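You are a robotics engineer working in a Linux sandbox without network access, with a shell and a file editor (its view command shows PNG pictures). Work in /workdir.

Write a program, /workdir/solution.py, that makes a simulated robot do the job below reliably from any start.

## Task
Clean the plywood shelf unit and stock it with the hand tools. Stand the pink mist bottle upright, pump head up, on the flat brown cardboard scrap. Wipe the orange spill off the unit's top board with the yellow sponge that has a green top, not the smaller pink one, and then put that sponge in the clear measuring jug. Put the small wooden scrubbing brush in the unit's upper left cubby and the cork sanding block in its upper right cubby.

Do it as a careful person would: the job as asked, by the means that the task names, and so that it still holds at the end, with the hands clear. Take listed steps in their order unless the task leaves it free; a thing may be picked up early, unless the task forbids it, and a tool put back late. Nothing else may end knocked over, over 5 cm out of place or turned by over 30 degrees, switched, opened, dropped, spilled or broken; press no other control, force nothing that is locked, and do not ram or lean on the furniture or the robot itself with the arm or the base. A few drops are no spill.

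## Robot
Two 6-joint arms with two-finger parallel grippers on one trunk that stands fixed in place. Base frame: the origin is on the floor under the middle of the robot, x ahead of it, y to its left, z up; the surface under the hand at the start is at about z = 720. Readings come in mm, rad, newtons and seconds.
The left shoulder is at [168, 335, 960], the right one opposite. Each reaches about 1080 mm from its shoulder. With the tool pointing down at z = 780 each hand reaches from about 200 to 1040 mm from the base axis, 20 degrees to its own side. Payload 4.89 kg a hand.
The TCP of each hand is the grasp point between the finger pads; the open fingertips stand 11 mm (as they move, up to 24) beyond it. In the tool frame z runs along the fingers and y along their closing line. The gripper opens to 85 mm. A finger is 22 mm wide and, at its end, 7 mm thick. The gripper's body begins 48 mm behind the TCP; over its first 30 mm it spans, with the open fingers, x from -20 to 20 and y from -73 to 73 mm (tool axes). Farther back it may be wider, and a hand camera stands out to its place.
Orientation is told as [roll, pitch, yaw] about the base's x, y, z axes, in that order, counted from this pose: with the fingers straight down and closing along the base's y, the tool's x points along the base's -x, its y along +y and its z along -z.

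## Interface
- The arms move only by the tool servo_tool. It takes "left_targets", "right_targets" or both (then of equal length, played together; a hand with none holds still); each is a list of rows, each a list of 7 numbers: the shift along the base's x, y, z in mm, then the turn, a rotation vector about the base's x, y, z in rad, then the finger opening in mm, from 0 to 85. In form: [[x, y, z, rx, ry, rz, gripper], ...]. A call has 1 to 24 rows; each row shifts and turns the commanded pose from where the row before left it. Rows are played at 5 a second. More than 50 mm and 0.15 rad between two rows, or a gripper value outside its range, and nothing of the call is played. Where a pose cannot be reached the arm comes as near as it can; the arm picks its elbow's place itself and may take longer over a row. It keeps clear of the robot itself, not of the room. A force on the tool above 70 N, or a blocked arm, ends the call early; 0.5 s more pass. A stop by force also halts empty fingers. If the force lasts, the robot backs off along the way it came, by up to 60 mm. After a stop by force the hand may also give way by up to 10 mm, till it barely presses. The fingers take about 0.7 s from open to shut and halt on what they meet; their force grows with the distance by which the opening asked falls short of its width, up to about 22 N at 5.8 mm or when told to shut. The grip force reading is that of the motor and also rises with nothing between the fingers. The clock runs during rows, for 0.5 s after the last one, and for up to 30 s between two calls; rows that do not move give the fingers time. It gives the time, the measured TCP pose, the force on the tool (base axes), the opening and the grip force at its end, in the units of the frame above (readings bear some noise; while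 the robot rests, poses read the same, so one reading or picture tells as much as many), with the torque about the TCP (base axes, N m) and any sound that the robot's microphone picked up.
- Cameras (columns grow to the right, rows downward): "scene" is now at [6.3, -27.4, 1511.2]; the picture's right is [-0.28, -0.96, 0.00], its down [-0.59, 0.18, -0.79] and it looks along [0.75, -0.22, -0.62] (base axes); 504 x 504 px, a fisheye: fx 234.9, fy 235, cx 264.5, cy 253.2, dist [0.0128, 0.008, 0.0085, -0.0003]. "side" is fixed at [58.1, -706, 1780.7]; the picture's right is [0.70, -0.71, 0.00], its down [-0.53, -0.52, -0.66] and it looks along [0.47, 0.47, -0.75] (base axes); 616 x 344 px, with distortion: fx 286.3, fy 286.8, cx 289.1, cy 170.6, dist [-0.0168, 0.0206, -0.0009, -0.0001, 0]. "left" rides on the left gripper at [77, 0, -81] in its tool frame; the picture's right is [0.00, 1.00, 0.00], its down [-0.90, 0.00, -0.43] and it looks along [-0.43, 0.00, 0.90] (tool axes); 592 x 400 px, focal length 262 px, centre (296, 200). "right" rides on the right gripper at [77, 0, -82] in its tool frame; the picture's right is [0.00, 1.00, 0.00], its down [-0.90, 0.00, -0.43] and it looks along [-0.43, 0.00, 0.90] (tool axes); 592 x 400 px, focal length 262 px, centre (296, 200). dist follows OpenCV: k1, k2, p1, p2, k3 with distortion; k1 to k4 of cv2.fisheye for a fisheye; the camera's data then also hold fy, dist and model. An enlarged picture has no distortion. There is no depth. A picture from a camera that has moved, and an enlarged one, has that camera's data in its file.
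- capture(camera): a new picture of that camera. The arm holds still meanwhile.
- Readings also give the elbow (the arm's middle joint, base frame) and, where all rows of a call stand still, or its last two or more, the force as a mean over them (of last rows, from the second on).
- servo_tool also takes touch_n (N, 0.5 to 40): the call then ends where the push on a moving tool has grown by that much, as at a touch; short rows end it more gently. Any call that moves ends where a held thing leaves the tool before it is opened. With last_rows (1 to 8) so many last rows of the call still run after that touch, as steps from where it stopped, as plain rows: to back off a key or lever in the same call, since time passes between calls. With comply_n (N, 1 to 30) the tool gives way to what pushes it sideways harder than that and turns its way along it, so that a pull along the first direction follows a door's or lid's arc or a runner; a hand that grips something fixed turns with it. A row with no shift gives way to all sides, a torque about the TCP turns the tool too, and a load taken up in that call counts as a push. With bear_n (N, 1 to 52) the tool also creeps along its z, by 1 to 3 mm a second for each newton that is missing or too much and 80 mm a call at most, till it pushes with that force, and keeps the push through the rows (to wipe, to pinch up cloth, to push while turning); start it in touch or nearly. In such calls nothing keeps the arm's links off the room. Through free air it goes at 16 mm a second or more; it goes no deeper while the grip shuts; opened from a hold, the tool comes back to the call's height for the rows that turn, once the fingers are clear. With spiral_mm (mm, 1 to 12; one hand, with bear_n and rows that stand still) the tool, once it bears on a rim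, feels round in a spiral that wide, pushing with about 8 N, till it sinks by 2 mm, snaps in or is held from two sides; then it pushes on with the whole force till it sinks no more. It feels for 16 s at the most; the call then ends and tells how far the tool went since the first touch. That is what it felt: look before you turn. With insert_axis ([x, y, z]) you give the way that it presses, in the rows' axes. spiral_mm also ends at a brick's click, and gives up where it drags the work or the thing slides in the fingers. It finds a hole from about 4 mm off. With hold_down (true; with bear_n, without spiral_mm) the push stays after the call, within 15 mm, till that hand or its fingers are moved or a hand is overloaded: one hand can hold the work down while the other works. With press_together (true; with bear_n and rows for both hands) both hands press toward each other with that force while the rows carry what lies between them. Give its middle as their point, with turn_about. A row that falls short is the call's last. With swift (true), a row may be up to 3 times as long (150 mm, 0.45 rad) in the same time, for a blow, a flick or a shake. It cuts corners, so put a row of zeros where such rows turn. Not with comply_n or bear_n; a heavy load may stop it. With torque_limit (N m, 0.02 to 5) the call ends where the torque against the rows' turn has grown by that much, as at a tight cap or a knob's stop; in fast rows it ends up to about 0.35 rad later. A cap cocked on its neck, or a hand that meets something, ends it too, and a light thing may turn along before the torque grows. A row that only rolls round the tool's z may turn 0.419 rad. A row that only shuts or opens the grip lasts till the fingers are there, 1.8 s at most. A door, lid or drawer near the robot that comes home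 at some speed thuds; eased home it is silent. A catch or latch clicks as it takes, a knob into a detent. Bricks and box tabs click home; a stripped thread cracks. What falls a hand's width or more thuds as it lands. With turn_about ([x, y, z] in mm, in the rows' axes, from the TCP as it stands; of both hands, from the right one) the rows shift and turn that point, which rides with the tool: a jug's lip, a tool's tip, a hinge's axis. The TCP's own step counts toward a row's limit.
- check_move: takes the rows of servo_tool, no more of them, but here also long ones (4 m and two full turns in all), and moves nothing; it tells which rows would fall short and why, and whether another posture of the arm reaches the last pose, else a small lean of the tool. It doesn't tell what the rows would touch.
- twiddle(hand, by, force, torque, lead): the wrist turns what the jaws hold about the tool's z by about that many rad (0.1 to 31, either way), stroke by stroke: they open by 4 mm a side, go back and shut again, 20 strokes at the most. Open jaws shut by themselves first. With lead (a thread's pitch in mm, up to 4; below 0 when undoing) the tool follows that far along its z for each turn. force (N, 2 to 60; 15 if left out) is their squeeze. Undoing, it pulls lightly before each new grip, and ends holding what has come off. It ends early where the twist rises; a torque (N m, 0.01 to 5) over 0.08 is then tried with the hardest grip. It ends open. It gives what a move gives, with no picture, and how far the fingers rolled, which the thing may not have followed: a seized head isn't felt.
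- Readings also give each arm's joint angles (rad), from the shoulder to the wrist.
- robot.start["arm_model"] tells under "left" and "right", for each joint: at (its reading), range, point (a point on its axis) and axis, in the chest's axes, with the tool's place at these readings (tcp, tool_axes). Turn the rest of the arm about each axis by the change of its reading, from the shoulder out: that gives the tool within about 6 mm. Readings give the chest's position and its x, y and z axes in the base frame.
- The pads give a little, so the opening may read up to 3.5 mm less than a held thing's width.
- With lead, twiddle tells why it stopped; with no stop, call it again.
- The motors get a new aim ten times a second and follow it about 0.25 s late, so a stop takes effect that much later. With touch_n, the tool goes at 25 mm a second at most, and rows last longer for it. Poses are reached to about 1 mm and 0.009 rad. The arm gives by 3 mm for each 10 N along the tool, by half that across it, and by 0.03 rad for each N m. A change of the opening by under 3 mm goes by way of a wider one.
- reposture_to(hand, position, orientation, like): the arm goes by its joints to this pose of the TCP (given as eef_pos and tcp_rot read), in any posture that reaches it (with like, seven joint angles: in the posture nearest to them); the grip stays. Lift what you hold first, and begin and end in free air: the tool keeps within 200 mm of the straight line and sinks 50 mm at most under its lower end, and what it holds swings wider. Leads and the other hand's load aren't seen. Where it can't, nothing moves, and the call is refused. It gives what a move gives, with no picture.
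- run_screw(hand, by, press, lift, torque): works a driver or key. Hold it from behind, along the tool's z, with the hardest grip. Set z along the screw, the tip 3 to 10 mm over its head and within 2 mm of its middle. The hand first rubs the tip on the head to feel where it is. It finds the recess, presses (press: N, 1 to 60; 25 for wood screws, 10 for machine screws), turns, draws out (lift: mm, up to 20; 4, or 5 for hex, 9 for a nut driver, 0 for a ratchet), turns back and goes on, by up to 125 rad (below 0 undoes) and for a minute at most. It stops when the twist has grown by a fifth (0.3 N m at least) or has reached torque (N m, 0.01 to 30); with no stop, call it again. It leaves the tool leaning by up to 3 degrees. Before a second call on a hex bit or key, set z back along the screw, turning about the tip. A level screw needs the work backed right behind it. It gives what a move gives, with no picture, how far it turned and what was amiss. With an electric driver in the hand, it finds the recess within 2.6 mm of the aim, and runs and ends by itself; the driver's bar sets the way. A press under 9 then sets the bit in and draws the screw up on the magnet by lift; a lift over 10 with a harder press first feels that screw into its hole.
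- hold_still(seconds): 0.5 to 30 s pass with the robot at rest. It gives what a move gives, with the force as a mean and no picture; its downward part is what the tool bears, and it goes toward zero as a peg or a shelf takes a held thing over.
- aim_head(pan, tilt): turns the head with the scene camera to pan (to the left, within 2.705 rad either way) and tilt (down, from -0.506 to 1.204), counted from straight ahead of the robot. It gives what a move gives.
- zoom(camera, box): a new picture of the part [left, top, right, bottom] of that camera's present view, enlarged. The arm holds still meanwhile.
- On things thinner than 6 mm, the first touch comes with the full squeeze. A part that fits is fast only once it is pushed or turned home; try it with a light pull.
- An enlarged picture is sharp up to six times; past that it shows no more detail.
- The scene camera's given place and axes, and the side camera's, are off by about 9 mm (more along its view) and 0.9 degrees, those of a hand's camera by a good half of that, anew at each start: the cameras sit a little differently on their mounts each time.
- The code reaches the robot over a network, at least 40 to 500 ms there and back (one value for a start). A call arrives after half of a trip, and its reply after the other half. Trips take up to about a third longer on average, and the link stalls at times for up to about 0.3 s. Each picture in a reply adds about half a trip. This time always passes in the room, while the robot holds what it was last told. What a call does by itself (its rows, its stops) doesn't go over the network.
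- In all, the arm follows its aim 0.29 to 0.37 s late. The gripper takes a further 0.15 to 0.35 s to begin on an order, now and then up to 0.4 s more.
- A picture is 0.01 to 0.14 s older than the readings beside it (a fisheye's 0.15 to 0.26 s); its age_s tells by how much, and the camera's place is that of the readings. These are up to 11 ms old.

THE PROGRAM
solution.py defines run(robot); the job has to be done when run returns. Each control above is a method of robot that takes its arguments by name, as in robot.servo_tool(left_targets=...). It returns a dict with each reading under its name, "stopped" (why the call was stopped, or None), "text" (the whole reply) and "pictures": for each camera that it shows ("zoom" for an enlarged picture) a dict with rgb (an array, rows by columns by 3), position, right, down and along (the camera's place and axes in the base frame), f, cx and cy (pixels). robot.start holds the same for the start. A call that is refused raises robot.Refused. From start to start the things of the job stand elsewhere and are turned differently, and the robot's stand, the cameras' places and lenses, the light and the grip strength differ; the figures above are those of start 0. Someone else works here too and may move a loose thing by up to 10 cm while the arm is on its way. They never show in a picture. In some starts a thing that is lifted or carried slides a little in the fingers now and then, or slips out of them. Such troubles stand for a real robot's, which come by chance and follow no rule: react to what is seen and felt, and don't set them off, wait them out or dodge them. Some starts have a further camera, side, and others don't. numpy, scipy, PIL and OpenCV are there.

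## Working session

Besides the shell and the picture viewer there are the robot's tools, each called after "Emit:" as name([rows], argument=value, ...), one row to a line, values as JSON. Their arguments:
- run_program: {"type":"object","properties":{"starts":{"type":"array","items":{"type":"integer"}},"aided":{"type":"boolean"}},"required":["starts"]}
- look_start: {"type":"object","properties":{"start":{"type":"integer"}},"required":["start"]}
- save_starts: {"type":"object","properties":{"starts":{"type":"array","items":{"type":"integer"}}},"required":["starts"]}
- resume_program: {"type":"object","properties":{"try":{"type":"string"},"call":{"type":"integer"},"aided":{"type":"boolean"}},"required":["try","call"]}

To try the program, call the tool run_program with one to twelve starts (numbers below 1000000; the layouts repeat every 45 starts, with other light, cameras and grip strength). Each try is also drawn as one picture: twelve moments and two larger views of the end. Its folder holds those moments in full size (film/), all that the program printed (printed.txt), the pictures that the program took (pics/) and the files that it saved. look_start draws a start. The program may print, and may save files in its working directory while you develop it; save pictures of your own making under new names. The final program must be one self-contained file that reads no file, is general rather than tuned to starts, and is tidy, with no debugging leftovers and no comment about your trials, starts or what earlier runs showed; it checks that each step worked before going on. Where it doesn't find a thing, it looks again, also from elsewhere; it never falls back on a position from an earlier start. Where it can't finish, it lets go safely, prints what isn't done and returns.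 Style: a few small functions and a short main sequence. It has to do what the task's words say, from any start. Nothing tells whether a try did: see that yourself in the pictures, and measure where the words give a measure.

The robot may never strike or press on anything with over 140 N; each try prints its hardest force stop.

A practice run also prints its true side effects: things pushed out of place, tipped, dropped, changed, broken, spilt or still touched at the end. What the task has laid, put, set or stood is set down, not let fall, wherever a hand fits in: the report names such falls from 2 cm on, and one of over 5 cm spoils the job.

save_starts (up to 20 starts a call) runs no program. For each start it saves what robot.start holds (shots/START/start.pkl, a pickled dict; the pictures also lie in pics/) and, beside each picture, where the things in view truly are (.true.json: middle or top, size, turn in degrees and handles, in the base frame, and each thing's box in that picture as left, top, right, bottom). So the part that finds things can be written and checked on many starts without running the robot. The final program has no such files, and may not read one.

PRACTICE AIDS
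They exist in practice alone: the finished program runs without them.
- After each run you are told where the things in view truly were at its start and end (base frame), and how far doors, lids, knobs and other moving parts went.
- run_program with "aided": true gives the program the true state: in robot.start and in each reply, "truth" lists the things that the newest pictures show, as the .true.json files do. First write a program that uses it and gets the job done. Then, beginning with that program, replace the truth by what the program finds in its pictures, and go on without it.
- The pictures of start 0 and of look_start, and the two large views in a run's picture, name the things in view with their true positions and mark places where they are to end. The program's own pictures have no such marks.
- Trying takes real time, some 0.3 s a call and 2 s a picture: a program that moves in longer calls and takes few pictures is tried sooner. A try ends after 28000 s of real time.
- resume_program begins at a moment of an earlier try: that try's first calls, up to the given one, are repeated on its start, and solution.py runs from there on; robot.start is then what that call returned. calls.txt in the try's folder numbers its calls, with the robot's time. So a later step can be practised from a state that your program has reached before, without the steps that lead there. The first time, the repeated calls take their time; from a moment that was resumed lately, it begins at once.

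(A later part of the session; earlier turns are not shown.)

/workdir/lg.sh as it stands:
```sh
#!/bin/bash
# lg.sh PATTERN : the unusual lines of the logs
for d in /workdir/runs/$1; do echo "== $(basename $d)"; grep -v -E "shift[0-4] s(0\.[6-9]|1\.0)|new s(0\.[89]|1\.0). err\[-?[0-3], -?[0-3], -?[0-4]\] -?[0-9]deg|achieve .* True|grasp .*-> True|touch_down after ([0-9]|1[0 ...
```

```bash
cd /workdir && cat parts/80_moves.py parts/90_job.py; cat /tmp/t4.py; cat fake.py
```

```text
# ---------------------------------------------------------------- picking up and setting down

def must(stopped, doing):
    if stopped:
        raise Trouble(f"{doing}: {stopped}")


def check_hold(arm):
    if not arm.feels_something():
        raise Trouble(f"the {arm.held[0]} has left the fingers")


def withdraw(arm):
    """Go back the way that the hand came since it left free air."""
    trail = arm.trail[::-1]
    if trail:
        arm.line(*trail)
    arm.trail = []


def sighted(cell, name, arm, grip, face, tolerance):
    """The thing's face as the hand's camera now sees it; None unless it's close to the given one, with room to grasp it."""
    if look_again(cell, name, cell.look(arm.name)) > tolerance:
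        return None
    face = min(faces(name, cell.things[name]), key=lambda other: apart(face, other))
    return face if room_to_grasp(cell, name, arm, grip, face) > 2 else None


def reach(cell, name, arm, grip, face):
    """Bring the open fingers around a thing, looking at it on the way in; False if it lies otherwise than planned.

    Where the look from close by fails but the thing is then seen in the same place as before, it goes on without.
    """
    cell.travel(arm, way_in(name, face, grip)[0])
    arm.set_grip(wide_for(name))
    for wary in (True, False):
        face = sighted(cell, name, arm, grip, face, 25 if wary else 6)
        if face is None:
            return False
        must(arm.line(way_in(name, face, grip)[1], touch_n=10), f"reaching for the {name}")
        closer = sighted(cell, name, arm, grip, face, 12) if wary else face
        if closer:
            must(arm.line(closer.then(grip), touch_n=10), f"reaching for the {name}")
            return True
        withdraw(arm)
        cell.things[name] = face


def grasp(cell, name, arm, grip, face):
    if not reach(cell, name, arm, grip, face):
        return False
    del cell.things[name]
    arm.set_grip(SOFT.get(name, 0))
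    if not arm.feels_something() or name not in SOFT and abs(arm.opening - SIZES[name][1]) > 7:
        arm.set_grip(wide_for(name))
        raise Trouble(f"the fingers didn't close on the {name} as planned")
    arm.held = name, grip
    return True


def lift(arm):
    """Raise what was just grasped and take it out to free air."""
    must(arm.line(arm.pose.moved(Z * 10), *arm.trail[::-1], step=15), f"lifting the {arm.held[0]}")
    arm.trail = []
    check_hold(arm)


def carry(cell, arm, ways, target=None):
    """Take the held thing to the start of one of the ways to its place, and see that the way and its target still hold."""
    name, grip = arm.held
    for _ in range(4):
        search(cell, *filter(None, [target]))
        way = way_for(cell, name, arm, grip, ways(cell, arm))
        if way is None:
            raise Trouble(f"there is no clear way for the {name}")
        cell.travel(arm, way[0].then(grip))
        check_hold(arm)
        view = cell.look(arm.name)
        observe(cell, view, but=target)
        if (target is None or look_again(cell, target, view) < 4) and way_for(cell, name, arm, grip, [way]):
            return [pose.then(grip) for pose in way]
    raise Trouble(f"the place for the {name} wasn't seen to stay as it is")


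def touch_down(arm, force):
    stopped = arm.play(between(arm.pose, arm.pose.moved(-Z * 35), 1.5), touch_n=force)
    check_hold(arm)
    if not stopped:
        raise Trouble(f"the {arm.held[0]} met nothing to rest on")


def let_go(cell, arm):
    (name, grip), arm.held = arm.held, None
    pose = arm.pose.then(grip.inverse())
    cell.things[name] = Pose(np.array([*pose.at[:2], level_under(name, pose) + height_of(name, pose.axes) / 2]), pose.axes)
    arm.set_grip(wide_for(name))


def set_down(cell, arm, way):
    must(arm.line(*way[1:], touch_n=10), f"bringing the {arm.held[0]} to its place")
    arm.trail.append(way[-1])
    touch_down(arm, 4)
    let_go(cell, arm)
    withdraw(arm)


def holds_for(cell, name, ways, next_ways):
    """The holds (arm, grip) that can take a thing along one of the ways; first those that can go on with the next."""
    holds = [(arm, grip) for grip in GRIPS[name] for arm in cell.arms_for(ways(cell, cell.arms[0])[0][-1].at)
             if way_for(cell, name, arm, grip, ways(cell, arm))]
    if not holds:
        raise Trouble(f"no arm can bring the {name} to its place")
    return sorted(holds, key=lambda hold: bool(next_ways) and not way_for(cell, name, *hold, next_ways(cell, hold[0])))


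def grasp_to_move(cell, name, holds):
    """Any grasp with which a thing can be taken to a bare spot, where there is room for one of the holds."""
    ways = list(islice(ways_aside(cell, name, holds), 30))
    grips = grips_on(name, [0], [0, 0.3, 0.6], [False, True]) + GRIPS[name]
    return grasp_for(cell, name, cell.things[name], (
        (arm, grip) for grip in grips for arm in (holds[0][0], cell.other(holds[0][0]))
        if grasp_for(cell, name, cell.things[name], [(arm, grip)], 3) and way_for(cell, name, arm, grip, ways)), 3)


def fetch(cell, name, ways, next_ways=None):
    """Get a thing into a hand that can take it along one of the ways, and return that arm.

    Where no such hand has room to grasp it, it's taken from above and laid down elsewhere first.
    """
    for _ in range(10):
        holds, holder = holds_for(cell, name, ways, next_ways), cell.holder()
        if any(arm is holder and grip is holder.held[1] for arm, grip in holds):
            return holder
        if holder:
            set_down(cell, holder, carry(cell, holder, lambda *_: ways_aside(cell, name, holds)))
            continue
        search(cell, name)
        plan = grasp_for(cell, name, cell.things[name], holds, 8) or grasp_to_move(cell, name, holds)
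        if plan is None:
            raise Trouble(f"no hand has room to take the {name}")
        if grasp(cell, name, *plan):
            lift(plan[0])
    raise Trouble(f"the {name} couldn't be picked up")


def recover(cell):
    """Bring the hands back to free air, and lay down what they still hold."""
    for arm in cell.arms:
        arm.play([arm.pose] * 3)
        if arm.held and not arm.feels_something():
            name, arm.held = arm.held[0], None
            cell.lose(name, arm.pose)
            arm.set_grip(wide_for(name))
        withdraw(arm)
        if arm.held:
            name, grip = arm.held
            set_down(cell, arm, carry(cell, arm, lambda *_: ways_aside(cell, name, [(arm, grip)])))
# ---------------------------------------------------------------- the job

def is_placed(cell, name, fits):
    """Whether a thing's pose fits, as it's known and as a fresh look shows it."""
    if cell.holds(name):
        return False
    search(cell, name)
    return fits(cell.things[name]) and fits(inspect(cell, name))


def draw_from_wall(cell):
    """The hand is too wide for a firm grip on a bottle beside a cubby's wall: draw it aside by its shoulder."""
    grips = grips_on("bottle", [61, 64], [1.2, 1.3, 1.05])
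    for _ in range(0 if cell.holds("bottle") else 4):
        search(cell, "bottle")
        pose = cell.things["bottle"]
        y = cell.unit.local(pose.at)[1]
        aside = np.mean(CUBBIES["left" if y > 0 else "right"]) - y
        if level_under("bottle", pose) != SHELF or abs(aside) < 20:
            return
        plan = grasp_for(cell, "bottle", pose, product(cell.arms_for(pose.at), grips), 3, enough=5)
        if plan and grasp(cell, "bottle", *plan):
            arm, shift = plan[0], cell.unit.axes @ [-8, 0.85 * aside, 0]
            trail = [pose.moved(shift) for pose in arm.trail]
            must(arm.line(arm.pose.moved(shift), step=5), "drawing the bottle from the wall")
            let_go(cell, arm)
            arm.trail = trail
            withdraw(arm)
            inspect(cell, "bottle")


def stand_bottle(cell):
    search(cell, "cardboard")
    draw_from_wall(cell)
    arm = fetch(cell, "bottle", ways_onto_cardboard)
    set_down(cell, arm, carry(cell, arm, ways_onto_cardboard, "cardboard"))


def bottle_stands(cell):
    def on_cardboard(pose):
        return stands(pose) and np.all(np.abs(cell.things["cardboard"].local(pose.at)[:2]) < (36, 16))

    search(cell, "cardboard")
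    return is_placed(cell, "bottle", on_cardboard)


def wipe_spill(cell):
    search(cell, "jug")
    arm = fetch(cell, "sponge", ways_over_spill, ways_over_jug)
    way = carry(cell, arm, ways_over_spill)
    must(arm.line(way[1]), "bringing the sponge to the board")
    touch_down(arm, 7)
    strokes = [pose.moved(Z * (arm.pose.at[2] - pose.at[2])) for pose in way[1:]]
    stopped = arm.line(*strokes, *strokes[::-1], step=12)
    arm.trail = [way[0], arm.pose.moved(Z * 25)]
    must(stopped, "wiping")
    withdraw(arm)


def board_is_clean(cell):
    """The first look finds the spill; later ones see what's left of it."""
    first = cell.spill is None
    if not first and not len(cell.spill):
        return True
    low, high = ((0, -INNER), (DEPTH, INNER)) if first else (cell.spill.min(0) - 15, cell.spill.max(0) + 15)
    for view in views_of(cell, (70, 0, BOARD) if first else (*cell.spill.mean(0), BOARD)):
        spill = spill_in(cell, view, low, high)
        if spill is not None and (len(spill) > 20 or not first):
            cell.spill = spill if len(spill) > 3 else spill[:0]
            return not len(cell.spill)
    raise Trouble("the spill wasn't seen")


def put_sponge_in_jug(cell):
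    """The hand doesn't fit into the jug: the sponge hangs into it from the fingertips, and is let go there."""
    arm = fetch(cell, "sponge", ways_over_jug)
    way = carry(cell, arm, ways_over_jug, "jug")
    rim = cell.things["jug"].at[2] + SIZES["jug"][2] / 2
    must(arm.line(way[1], touch_n=10), "bringing the sponge to the jug")
    must(arm.line(way[1].moved(Z * (rim - 15 - way[1].at[2])), step=4, touch_n=3), "lowering the sponge into the jug")
    arm.held = None
    arm.set_grip(74)
    withdraw(arm)


def sponge_is_in_jug(cell):
    search(cell, "jug")
    sponge = cell.things.get("sponge")
    if cell.holder() or sponge and np.linalg.norm(sponge.at - cell.things["jug"].at) > 70:
        return False
    for view in islice(views_of(cell, (*cell.unit.local(cell.things["jug"].at)[:2], TABLE)), 2):
        if green_in_jug(cell, view):
            cell.things["sponge"] = Pose(cell.things["jug"].at - Z * 25, ON_END)
            return True
    return False


def stow(cell, name, side):
    def ways(cell, _):
        return ways_into_cubby(cell, name, side)

    arm = fetch(cell, name, ways)
    set_down(cell, arm, carry(cell, arm, ways))


def is_stowed(cell, name, side):
    def inside(pose):
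        corners = cell.unit.local(pose.place(SHAPES[name]))
        return np.all((corners > (-3, CUBBIES[side][0] - 8, SHELF - 8)) & (corners < (DEPTH, CUBBIES[side][1] + 8, CEILING)))

    return is_placed(cell, name, inside)


def achieve(cell, act, is_done):
    """Act till the result is seen, a few times at most; tells whether it was."""
    for attempts_left in range(4, -1, -1):
        try:
            if is_done(cell):
                return True
            if attempts_left:
                act(cell)
        except (Trouble, cell.robot.Refused) as trouble:
            print("Trouble:", trouble)
            with suppress(Trouble, cell.robot.Refused):
                recover(cell)
    return False


STEPS = {"the mist bottle stands on the cardboard": (stand_bottle, bottle_stands),
         "the spill is wiped off": (wipe_spill, board_is_clean),
         "the sponge is in the jug": (put_sponge_in_jug, sponge_is_in_jug),
         "the brush is in the left cubby": [partial(step, name="brush", side="left") for step in (stow, is_stowed)],
         "the block is in the right cubby": [partial(step, name="block", side="right") for step in (stow, is_stowed)]}


def run(robot):
    cell, undone = Cell(robot), list(STEPS)
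    try:
        find_unit(cell)
        for arm in cell.arms:
            measure_unit(cell, arm)
        with suppress(Trouble):
            search(cell, *SIZES)
        for _ in range(2):  # the second round sees that all still holds
            undone = [goal for goal, step in STEPS.items() if not achieve(cell, *step)]
        for arm in cell.arms:
            cell.travel(arm, REST)
    except (Trouble, robot.Refused) as trouble:
        print("Trouble:", trouble)
    print("Not done: " + "; ".join(undone) if undone else "The job is done.")
import sys; sys.path.insert(0,'/workdir')
from t_att import views, edges
from data import *
BRISTLES=slab(78,25,4,[-16,-2])
def covered(view, points):
    corners = cv2.convexHull(np.round(view.project(points) * 8).astype(np.int32))
    return cv2.fillConvexPoly(np.zeros(view.grey.shape, np.uint8), corners, 1, shift=3) > 0
def rolled(view,pose):
    near=covered(view,pose.place(slab(130,80,40,[-17,17])))&np.isfinite(view.tones[...,0])
    pale,redder,yellower=(view.tones[near]-np.median(view.tones[near],axis=0)).T
    tan=np.clip((redder+yellower)/np.percentile(redder+yellower,96)*3.3-1.1,0,1)
    def merit(pose):
        back,bristles=(covered(view,pose.place(shape))[near] for shape in (SHAPES['brush'],BRISTLES))
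        back&=~(bristles&(pose.local(view.pose.at)[2]<0))
        white=(np.clip(pale/.5,0,1)*(1-tan))[bristles&~back]
        return tan[back].sum()/np.maximum(tan,back).sum(),white.sum()/(len(white)+.2*back.sum())
    im=tinted(view,'brush')
    ps=[fit_outline(view,im,SHAPES['brush'],Pose(pose.at,pose.axes@turn(X*k*np.pi/2)),(20,12,6,3)) for k in range(4)]
    return ps,np.array([merit(p) for p in ps])
M=[]
for d,v,p in views():
    im=tinted(v,'brush'); eye=p.local(v.pose.at); eye/=np.linalg.norm(eye)
    p0=fit_outline(v,im,SHAPES['brush'],p,(12,6,3),.5)
    if edges(v,im,p0)<.5: continue
    ps,sc=rolled(v,p0); tot=sc[:,0]+.3*sc[:,1]
    if d['tilt']>20 or tot[0]-tot[1:].max()<(.12 if abs(eye[1])<.3 else -.03): print(d['id'],d['tilt'],'y%.2f far%.0f'%(eye[1],np.linalg.norm(p.at-v.pose.at)),'z%.0f'%p.at[2],sc[:,0].round(2),sc[:,1].round(2),tot.argmax(),'m%.2f'%(np.sort(tot)[-1]-np.sort(tot)[-2]),'e%.0f'%np.linalg.norm(ps[tot.argmax()].at-p.at))
    else: M.append(tot[0]-tot[1:].max())
print(len(M),np.percentile(M,[10,50]))
"""kinematic stand-in for the robot, for checking plans offline"""
from t_feas import *
import main, traceback, sys
class Fake:
    class Refused(Exception): pass
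    def check_move(s,**k): return {'text':''}
def offline(n,verbose=False):
    c=true_cell(n); c.spill=np.array([[46,-26],[100,30.]]); log=[]
    c.look=lambda cam:None
    for a in c.arms:
        a.robot=Fake(); a.joints=REST.copy(); a.pose=a.frames(REST)[0]
        def play(poses,a=a,**o):
            if o.get('touch_n') in (4,7):
                poses=poses[:13]
            for p in poses:
                j=a.solve(p)
                if j is not None: a.joints=j
            a.pose=poses[-1]; a.opening=SIZES[a.gn][1] if a.grip<30 else a.grip
            return 'touch' if o.get('touch_n') in (4,7) else None
        a.play=play
    main.look_again=lambda *a:0; main.locate=None; main.inspect=lambda *a:0
    main.Arm.feels_something=lambda a:True
    g0=main.__dict__.setdefault('_g0',main.grasp)
    def g(cell,name,arm,grip,face): arm.gn=name; log.append('%s:%s%.0f%s'%(name[:3],arm.name[0],np.degrees(np.arccos(-grip.axes[2,2])),'o' if grip.axes[2,0]>0 else '')); return g0(cell,name,arm,grip,face)
    s0=main.__dict__.setdefault('_s0',main.set_down)
    def sd(cell,arm,way):
        if way[-1].at[2]>940: log.append('up%.0f'%(way[-1].then(arm.held[1].inverse()).at[2]-SHELF-SIZES[arm.held[0]][2]/2))
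        return s0(cell,arm,way)
    main.set_down=sd
    main.grasp=g; t=time.time()
    for f in (main.stand_bottle,main.wipe_spill,main.put_sponge_in_jug,lambda c:main.stow(c,'brush','left'),lambda c:main.stow(c,'block','right')):
        try: f(c)
        except (Trouble,StopIteration) as e:
            log.append('!!'+str(e))
            for a in c.arms: a.held=None; a.joints=REST.copy(); a.pose=a.frames(REST)[0]; a.trail=[]
    print(n,'%.0fs'%(time.time()-t),*log,flush=True)
if __name__=='__main__':
    for n in (map(int,sys.argv[1:]) if sys.argv[1:] else range(30)): offline(n)
```

```bash
cd /workdir && cat t_att.py t_brush.py t_replay.py; OMP_NUM_THREADS=1 timeout 550 python -W ignore /tmp/t4.py | tail -60
```

```text
from data import *
D=pickle.load(open('/tmp/brush.pkl','rb'))
def views():
    for d in D:
        v=View(d['pic'],d['mount']); v.tones[np.unpackbits(d['nan'])[:v.grey.size].reshape(v.grey.shape)>0]=np.nan
        yield d,v,Pose(*d['pose'])
DBG=0
XS=np.arange(-32,33,8)
PATCHES=[(grid(XS,[-11,0,11],[16]),Z,1),(grid(XS,[-8,0,8],[-16]),-Z,0)]
for s in (1,-1): PATCHES+=[(grid(XS,[17.5*s],[3,8,13]),s*Y,1),(grid(XS,[12*s],[-7,-10,-14]),s*Y-.6*Z,0)]
def labels(view,pose):
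    eye=pose.local(view.pose.at); eye/=np.linalg.norm(eye)
    around=np.nanmedian(sample(view.tones,view.project(pose.place(slab(140,80,40,[0]))),np.nan),axis=0)
    T=np.nan_to_num(sample(view.tones,view.project(pose.place([p for p,_,_ in PATCHES])),np.nan)-around)
    w=np.array([max(0,n@eye) for _,n,_ in PATCHES]); wood=np.array([k for _,_,k in PATCHES])
    tan=T[...,1]+T[...,2]
    A=sample(view.tones,view.project(pose.place(grid(np.arange(-44,45,4),np.arange(-16,17,4),[7]))),np.nan)-around
    ref=np.nanpercentile(A[:,1]+A[:,2],90)
    y=np.clip(tan/max(ref,.15)*3.3-1.3,0,1)
    if DBG: print('   ref%.2f'%ref,tan.mean(1).round(2),T[...,0].mean(1).round(2),w.round(1))
    white=np.clip(np.abs(T[...,0])/.5,0,1) if pose.axes[2,2]<.7 else 1
    m=np.where(wood[:,None],y,(1-y)*(.4+.6*white)).mean(1)
    return m@w/w.sum()
def edges(view,image,pose):
    _,px,n=outline(view,SHAPES['brush'],pose); s=steps_across(image,px,n)
    return np.clip(s[np.isfinite(s)]/.5,0,1).mean()
if __name__=='__main__':
  M=[]
  for d,v,p in views():
    im=tinted(v,'brush'); p0=fit_outline(v,im,SHAPES['brush'],p,(12,6,3)); sc=[];ps=[]
    for k in range(4):
        q=fit_outline(v,im,SHAPES['brush'],Pose(p0.at,p0.axes@turn(X*k*np.pi/2)),(12,6,3),.2); ps.append(q)
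        sc.append((labels(v,q),edges(v,im,q)))
    sc=np.array(sc); tot=sc[:,0]+.5*sc[:,1]
    if d['tilt']>20 or tot[0]-tot[1:].max()<.12: print(d['id'],d['tilt'],'far%.0f'%np.linalg.norm(p.at-v.pose.at),'z%.0f'%p.at[2],sc[:,0].round(2),sc[:,1].round(2),tot.argmax(),'m%.2f'%(np.sort(tot)[-1]-np.sort(tot)[-2]),'e%.0f'%np.linalg.norm(ps[tot.argmax()].at-p.at))
    else: M.append(tot[0]-tot[1:].max())
  print(len(M),np.percentile(M,[10,50]))
from data import *
from t_data import hand_of
import sys
def brush_views(pats):
    for pat in pats:
        for x in records(pat):
            t=x['truth'].get(NAMES['brush'])
            if not t or (x.get('held') and x['held'][0]=='brush') or x.get('tag','').startswith('pre'): continue
            x.setdefault('held',None); tool,balls=hand_of(x); x['view'].hide(placed(tool,balls))
            p=Pose.flat(*t['centre'],np.radians(t['yaw'])); _,px,_=outline(x['view'],SHAPES['brush'],p)
            if np.isfinite(sample(x['view'].tones,px,np.nan)).mean()<.9 or np.linalg.norm(p.at-x['view'].pose.at)>720 or x['view'].pose.local(p.at)[2]<60: continue
            yield dict(id=x['id'],view=x['view'],pose=p,tilt=t['tilt'],pic=x['pic'],unit=x['unit'])
if __name__=='__main__':
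    out=[]; seen=set()
    for x in brush_views(['018*','02*']):
        key=(x['id'].split(':')[0],*(x['view'].pose.at/25).round(),*(x['pose'].at/10).round())
        if key in seen: continue
        seen.add(key); out.append(dict(id=x['id'],pic=x['pic'],mount=x['view'].mount,nan=np.packbits(np.isnan(x['view'].tones[...,0])),pose=tuple(x['pose']),tilt=x['tilt'],unit=tuple(x['unit'])))
    pickle.dump(out,open('/tmp/brush.pkl','wb')); print(len(out),[ (x['id'],x['tilt']) for x in out if x['tilt']>20])
"""every recorded view through observe(): with nothing known, with all known, and with each thing lost"""
from t_data import *
import sys, time, collections
pats=sys.argv[2:] or ['02*']; mode=sys.argv[1]
S=collections.Counter(); t0=time.time(); n=0
class K(Cell):
    def __init__(s,x): s.unit=x['unit']; s.things={}; s.last_places={}; s.x=x
    def holds(s,name): return bool(s.x['held']) and s.x['held'][0]==name
for pat in pats:
  for d in sorted(glob.glob('runs/'+pat)):
    for x in everything([d[5:]]):
        c=K(x); P=x['poses']; T=x.get('alltruth') or x['truth']; n+=1
        odd={k for k in NAMES if k not in P}
        def judge(names,tag):
            for k in names:
                if k in odd or k not in c.things: continue
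                e=err(k,c.things[k],P[k]); S[tag,k,'bad' if e>14 else 'ok']+=1
                if e>14: print(tag,x['id'],k,'e%.0f'%e,'s%.2f'%agreement(x['view'],tinted(x['view'],k),k,c.things[k]),c.unit.local(c.things[k].at).round())
        if mode=='fresh' and x['survey'] and not x['held'] and not odd: observe(c,x['view']); judge(NAMES,mode)
        if mode=='known': c.things=dict(P); observe(c,x['view']); judge(NAMES,mode)
        if mode=='lost':
            for k in P:
                c.things={o:p for o,p in P.items() if o!=k}; c.last_places={k:0}
                p=locate(c,k,x['view'])
                if p: c.things[k]=p; judge([k],mode)
print(sorted(S.items()),n,'%.2fs/view'%((time.time()-t0)/n))
018/47:2 0 y-0.60 far534 z737 [0.91 0.89 0.4  0.5 ] [0.02 0.21 0.1  0.05] 1 m0.04 e11
018/47:3 0 y-0.41 far543 z737 [0.83 0.83 0.42 0.46] [0.02 0.25 0.22 0.03] 1 m0.06 e13
018/47:4 0 y-0.17 far679 z737 [0.84 0.67 0.41 0.47] [0.   0.17 0.19 0.01] 0 m0.12 e1
018/53:4 0 y0.22 far638 z737 [0.8  0.53 0.33 0.77] [0.   0.01 0.05 0.11] 3 m0.00 e10
018/57:3 0 y0.61 far540 z737 [0.61 0.25 0.51 0.64] [0.   0.06 0.46 0.25] 3 m0.06 e12
018/57:4 0 y0.74 far664 z737 [0.62 0.21 0.52 0.62] [0.01 0.1  0.41 0.12] 3 m0.01 e16
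020/45:31 0 y0.68 far309 z737 [0.92 0.48 0.45 0.94] [0.   0.   0.06 0.05] 3 m0.04 e15
020/45:76 90 y-0.54 far511 z738 [0.51 0.59 0.09 0.72] [0.13 0.   0.15 0.66] 3 m0.33 e1
020/45:77 90 y-0.02 far303 z738 [0.47 0.73 0.24 0.7 ] [0.   0.   0.26 0.66] 3 m0.16 e1
020/45:81 90 y-0.02 far262 z967 [0.49 0.86 0.2  0.83] [0.   0.28 0.04 0.1 ] 1 m0.09 e15
020/45:87 90 y-0.61 far335 z967 [0.46 0.47 0.13 0.84] [0.01 0.07 0.03 0.11] 3 m0.38 e2
020/45:114 90 y-0.64 far328 z967 [0.44 0.45 0.14 0.76] [0.05 0.05 0.16 0.2 ] 3 m0.36 e2
020/56:33 0 y0.06 far486 z737 [0.44 0.3  0.38 0.37] [0.   0.24 0.23 0.26] 2 m0.00 e16
020/56:91 0 y0.25 far239 z966 [0.9  0.57 0.38 0.83] [0.   0.   0.01 0.08] 0 m0.04 e1
020/56:104 0 y0.28 far206 z966 [0.88 0.52 0.46 0.85] [0.03 0.   0.02 0.1 ] 0 m0.01 e2
020/56:109 0 y-0.14 far684 z966 [0.85 0.76 0.51 0.49] [0.   0.08 0.   0.01] 0 m0.07 e2
020/56:119 0 y0.28 far209 z966 [0.87 0.52 0.47 0.84] [0.04 0.   0.01 0.08] 0 m0.01 e2
021/47:4 0 y-0.60 far535 z737 [0.91 0.89 0.4  0.5 ] [0.01 0.22 0.1  0.04] 1 m0.05 e10
021/47:23 0 y-0.25 far474 z737 [0.85 0.78 0.34 0.51] [0.   0.21 0.11 0.02] 0 m0.02 e1
021/47:24 0 y-0.30 far458 z737 [0.92 0.77 0.34 0.49] [0.   0.12 0.04 0.01] 0 m0.11 e1
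021/47:30 0 y-0.27 far582 z737 [0.88 0.79 0.35 0.5 ] [0.01 0.16 0.07 0.05] 0 m0.05 e1
021/47:72 0 y0.29 far345 z737 [0.84 0.46 0.39 0.76] [0.   0.06 0.04 0.02] 0 m0.07 e1
021/49:27 0 y0.12 far663 z966 [0.84 0.49 0.51 0.75] [0.   0.01 0.   0.08] 0 m0.07 e3
021/51:40 0 y0.29 far252 z966 [0.88 0.54 0.44 0.86] [0.   0.01 0.04 0.12] 3 m0.01 e18
022/46:51 0 y0.14 far642 z966 [0.86 0.5  0.48 0.79] [0.   0.01 0.   0.12] 0 m0.03 e1
022/47:4 0 y-0.60 far535 z737 [0.91 0.9  0.4  0.51] [0.01 0.23 0.1  0.05] 1 m0.06 e12
022/48:22 0 y-0.58 far381 z737 [0.92 0.94 0.42 0.51] [0.   0.04 0.04 0.  ] 1 m0.03 e14
022/48:23 0 y-0.55 far282 z737 [0.92 0.94 0.41 0.52] [0.   0.03 0.03 0.  ] 1 m0.03 e13
022/50:15 0 y0.32 far670 z737 [0.55 0.37 0.2  0.56] [0.   0.11 0.11 0.06] 3 m0.04 e13
022/50:17 0 y-0.61 far364 z737 [0.9  0.91 0.41 0.49] [0.   0.11 0.07 0.  ] 1 m0.04 e13
022/50:18 0 y-0.64 far257 z737 [0.87 0.88 0.41 0.47] [0.   0.12 0.12 0.02] 1 m0.05 e12
022/52:37 180 y-0.28 far534 z737 [0.45 0.38 0.69 0.13] [0.   0.24 0.75 0.08] 2 m0.47 e1
022/52:38 180 y-0.03 far324 z737 [0.48 0.38 0.72 0.28] [0.   0.29 0.51 0.19] 2 m0.40 e1
022/52:39 180 y-0.17 far522 z737 [0.47 0.39 0.6  0.19] [0.   0.29 0.68 0.05] 2 m0.32 e1
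022/52:41 180 y-0.17 far522 z737 [0.45 0.36 0.6  0.17] [0.   0.28 0.72 0.09] 2 m0.37 e1
022/52:44 180 y-0.00 far321 z737 [0.45 0.36 0.74 0.26] [0.   0.28 0.53 0.32] 2 m0.44 e1
022/54:40 0 y-0.14 far561 z966 [0.87 0.8  0.49 0.49] [0.   0.17 0.   0.02] 0 m0.01 e2
022/57:28 0 y0.29 far501 z737 [0.88 0.5  0.35 0.78] [0.   0.01 0.08 0.16] 0 m0.05 e2
022/57:48 0 y-0.14 far683 z966 [0.84 0.75 0.48 0.49] [0.   0.09 0.   0.01] 0 m0.06 e1
164 [0.01699747 0.22644149]
```

```bash
cd /workdir && ls runs | tail -30; ls runs/020_start45 runs/022_start52; cat runs/020_start45/printed.txt | tail; ./lg.sh '022_start52' 170 60; grep -n "brush" runs/020_start45/log.txt | tail -30 | cut -c1-170
```

```text
017_start1
017_start11
017_start3
017_start5
017_start6
017_start7
018_start47
018_start53
018_start54
018_start55
018_start57
018_start58
018_start59
018_start60
019_start45
019_start56
020_start45
020_start56
021_start47
021_start49
021_start51
021_start53
022_start46
022_start47
022_start48
022_start50
022_start52
022_start54
022_start55
022_start57
runs/020_start45:
calls.txt
film
film.png
log.txt
pics
printed.txt
rec.pkl
solution.py

runs/022_start52:
calls.txt
film
film.png
log.txt
pics
printed.txt
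rec.pkl
solution.py
587 Trouble: the brush wasn't found
662 Trouble: the jug wasn't seen to stay in one place
727 Trouble: the jug wasn't seen to stay in one place
792 Trouble: the jug wasn't seen to stay in one place
857 Trouble: the jug wasn't seen to stay in one place
902 Trouble: no hand has room to take the brush
904 Trouble: no hand has room to take the brush
906 Trouble: no hand has room to take the brush
908 Trouble: no hand has room to take the brush
919 Not done: the sponge is in the jug; the brush is in the left cubby
== 022_start52
125 263s    INHAND sponge [7, 0, -9] tilt+0 z894
132 281s    INHAND sponge [7, -1, -5] tilt+0 z1134
138 310s    INHAND sponge [7, 1, -9] tilt+0 z1208
165 371s    INHAND brush [19, 64, -109] tilt+180 z737
165 371s     stopped in row 10 (left hand): the held thing left the tool; the commanded pose is now the measured one 
165 371s PRINT Trouble: lifting the brush: stopped in row 10 (left hand): the held thing left the tool; the commanded pose is now the measured one
172 382s locate #37 brush new s1.00 err[-9, -1, 0] 0deg tilt180
176 388s locate #38 brush  s0.10 none
176 388s grasp brush left lean50 -> False 54mm 0N
179 391s locate #39 brush new s1.00 err[-9, 0, 0] 0deg tilt180
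183 396s locate #40 brush  s0.14 none
183 396s grasp brush left lean50 -> False 54mm 0N
186 399s locate #41 brush new s1.00 err[-8, 0, 0] 0deg tilt180
190 404s locate #42 brush  s0.15 none
190 404s grasp brush left lean50 -> False 54mm 0N
193 407s locate #43 brush new s1.00 err[-8, 0, 0] 0deg tilt180
197 411s locate #44 brush  s0.16 none
197 411s grasp brush left lean50 -> False 54mm 0N
200 414s locate #45 brush new s1.00 err[-9, 1, 0] 0deg tilt180
204 419s locate #46 brush  s0.17 none
204 419s grasp brush left lean50 -> False 54mm 0N
207 422s locate #47 brush new s1.00 err[-9, 0, 0] 0deg tilt180
211 427s locate #48 brush  s0.15 none
211 427s grasp brush left lean50 -> False 54mm 0N
214 430s locate #49 brush new s1.00 err[-9, 0, 0] 0deg tilt180
218 435s locate #50 brush  s0.19 none
218 435s grasp brush left lean50 -> False 54mm 0N
221 438s locate #51 brush new s1.00 err[-9, 0, 0] 0deg tilt180
225 443s locate #52 brush  s0.16 none
225 443s grasp brush left lean50 -> False 54mm 0N
228 446s locate #53 brush new s1.00 err[-9, 0, 0] 0deg tilt180
232 451s locate #54 brush  s0.10 none
232 451s grasp brush left lean50 -> False 54mm 0N
235 454s locate #55 brush new s1.00 err[-9, 0, 0] 0deg tilt180
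239 459s locate #56 brush  s0.16 none
239 459s grasp brush left lean50 -> False 54mm 0N
239 459s PRINT Trouble: the brush couldn't be picked up
244 464s locate #57 brush new s1.00 err[-8, 0, 0] 0deg tilt180
248 469s locate #58 brush  s0.19 none
248 469s grasp brush left lean50 -> False 54mm 0N
251 472s locate #59 brush new s1.00 err[-8, 0, 0] 0deg tilt180
255 477s locate #60 brush  s0.14 none
255 477s grasp brush left lean50 -> False 54mm 0N
258 480s locate #61 brush new s1.00 err[-8, 1, 0] 0deg tilt180
262 485s locate #62 brush  s0.24 none
262 485s grasp brush left lean50 -> False 54mm 0N
265 488s locate #63 brush new s1.00 err[-8, 0, 0] 0deg tilt180
269 493s locate #64 brush  s0.19 none
269 493s grasp brush left lean50 -> False 54mm 0N
272 496s locate #65 brush new s1.00 err[-9, 0, 0] 0deg tilt180
276 501s locate #66 brush  s0.12 none
276 501s grasp brush left lean50 -> False 54mm 0N
279 504s locate #67 brush new s1.00 err[-8, 0, 0] 0deg tilt180
283 508s locate #68 brush  s0.18 none
283 508s grasp brush left lean50 -> False 54mm 0N
286 512s locate #69 brush new s1.00 err[-9, 1, 0] 0deg tilt180
290 516s locate #70 brush  s0.14 none
290 516s grasp brush left lean50 -> False 54mm 0N
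293 519s locate #71 brush new s1.00 err[-8, 0, 0] 0deg tilt180
297 524s locate #72 brush  s0.13 none
2: 30  57s locate #4 brush new s1.00 err[0, 0, 0] 0deg tilt0
82:369 934s locate #72 brush shift1 s1.00 err[-1, 0, 0] 0deg tilt0
83:371 939s locate #73 brush shift0 s1.00 err[-1, 0, 0] 0deg tilt0
84:373 947s grasp brush left lean0 -> True 36mm 33N
87:387 986s locate #74 brush shift1 s1.00 err[1, 1, 0] 0deg tilt0
88:389 992s locate #75 brush shift0 s0.98 err[1, 1, 0] 0deg tilt0
89:391 1001s grasp brush right lean50 -> True 36mm 33N
92:392 1004s PRINT Trouble: lifting the brush: stopped in row 14 (right hand): the held thing left the tool; the commanded pose is now the measured one
93:402 1026s locate #76 brush new s0.81 err[0, 1, -1] 0deg tilt90
94:406 1034s locate #77 brush shift3 s0.68 err[-1, 2, -1] -1deg tilt90
95:408 1041s locate #78 brush  s0.46 none
96:410 1044s locate #79 brush shift1 s0.63 err[-1, 3, -1] -1deg tilt90
97:413 1058s grasp brush left lean50 -> True 34mm 32N
100:425 1096s locate #80 brush  s0.46 none
101:432 1114s locate #81 brush  s0.43 none
102:483 1212s PRINT Trouble: the brush wasn't found
103:535 1309s PRINT Trouble: the brush wasn't found
104:587 1406s PRINT Trouble: the brush wasn't found
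105:589 1410s achieve brush False
135:698 1694s locate #133 brush new s0.76 err[-95, -187, -1] -54deg tilt90
175:880 2144s locate #172 brush  s0.19 none
176:880 2144s grasp brush right lean50 -> False 54mm 0N
177:902 2189s locate #176 brush new s0.84 err[-45, -199, -1] 21deg tilt90
178:902 2189s PRINT Trouble: no hand has room to take the brush
179:904 2193s PRINT Trouble: no hand has room to take the brush
180:906 2197s PRINT Trouble: no hand has room to take the brush
181:908 2201s PRINT Trouble: no hand has room to take the brush
182:910 2205s achieve brush False
185:919 2225s PRINT Not done: the sponge is in the jug; the brush is in the left cubby
```

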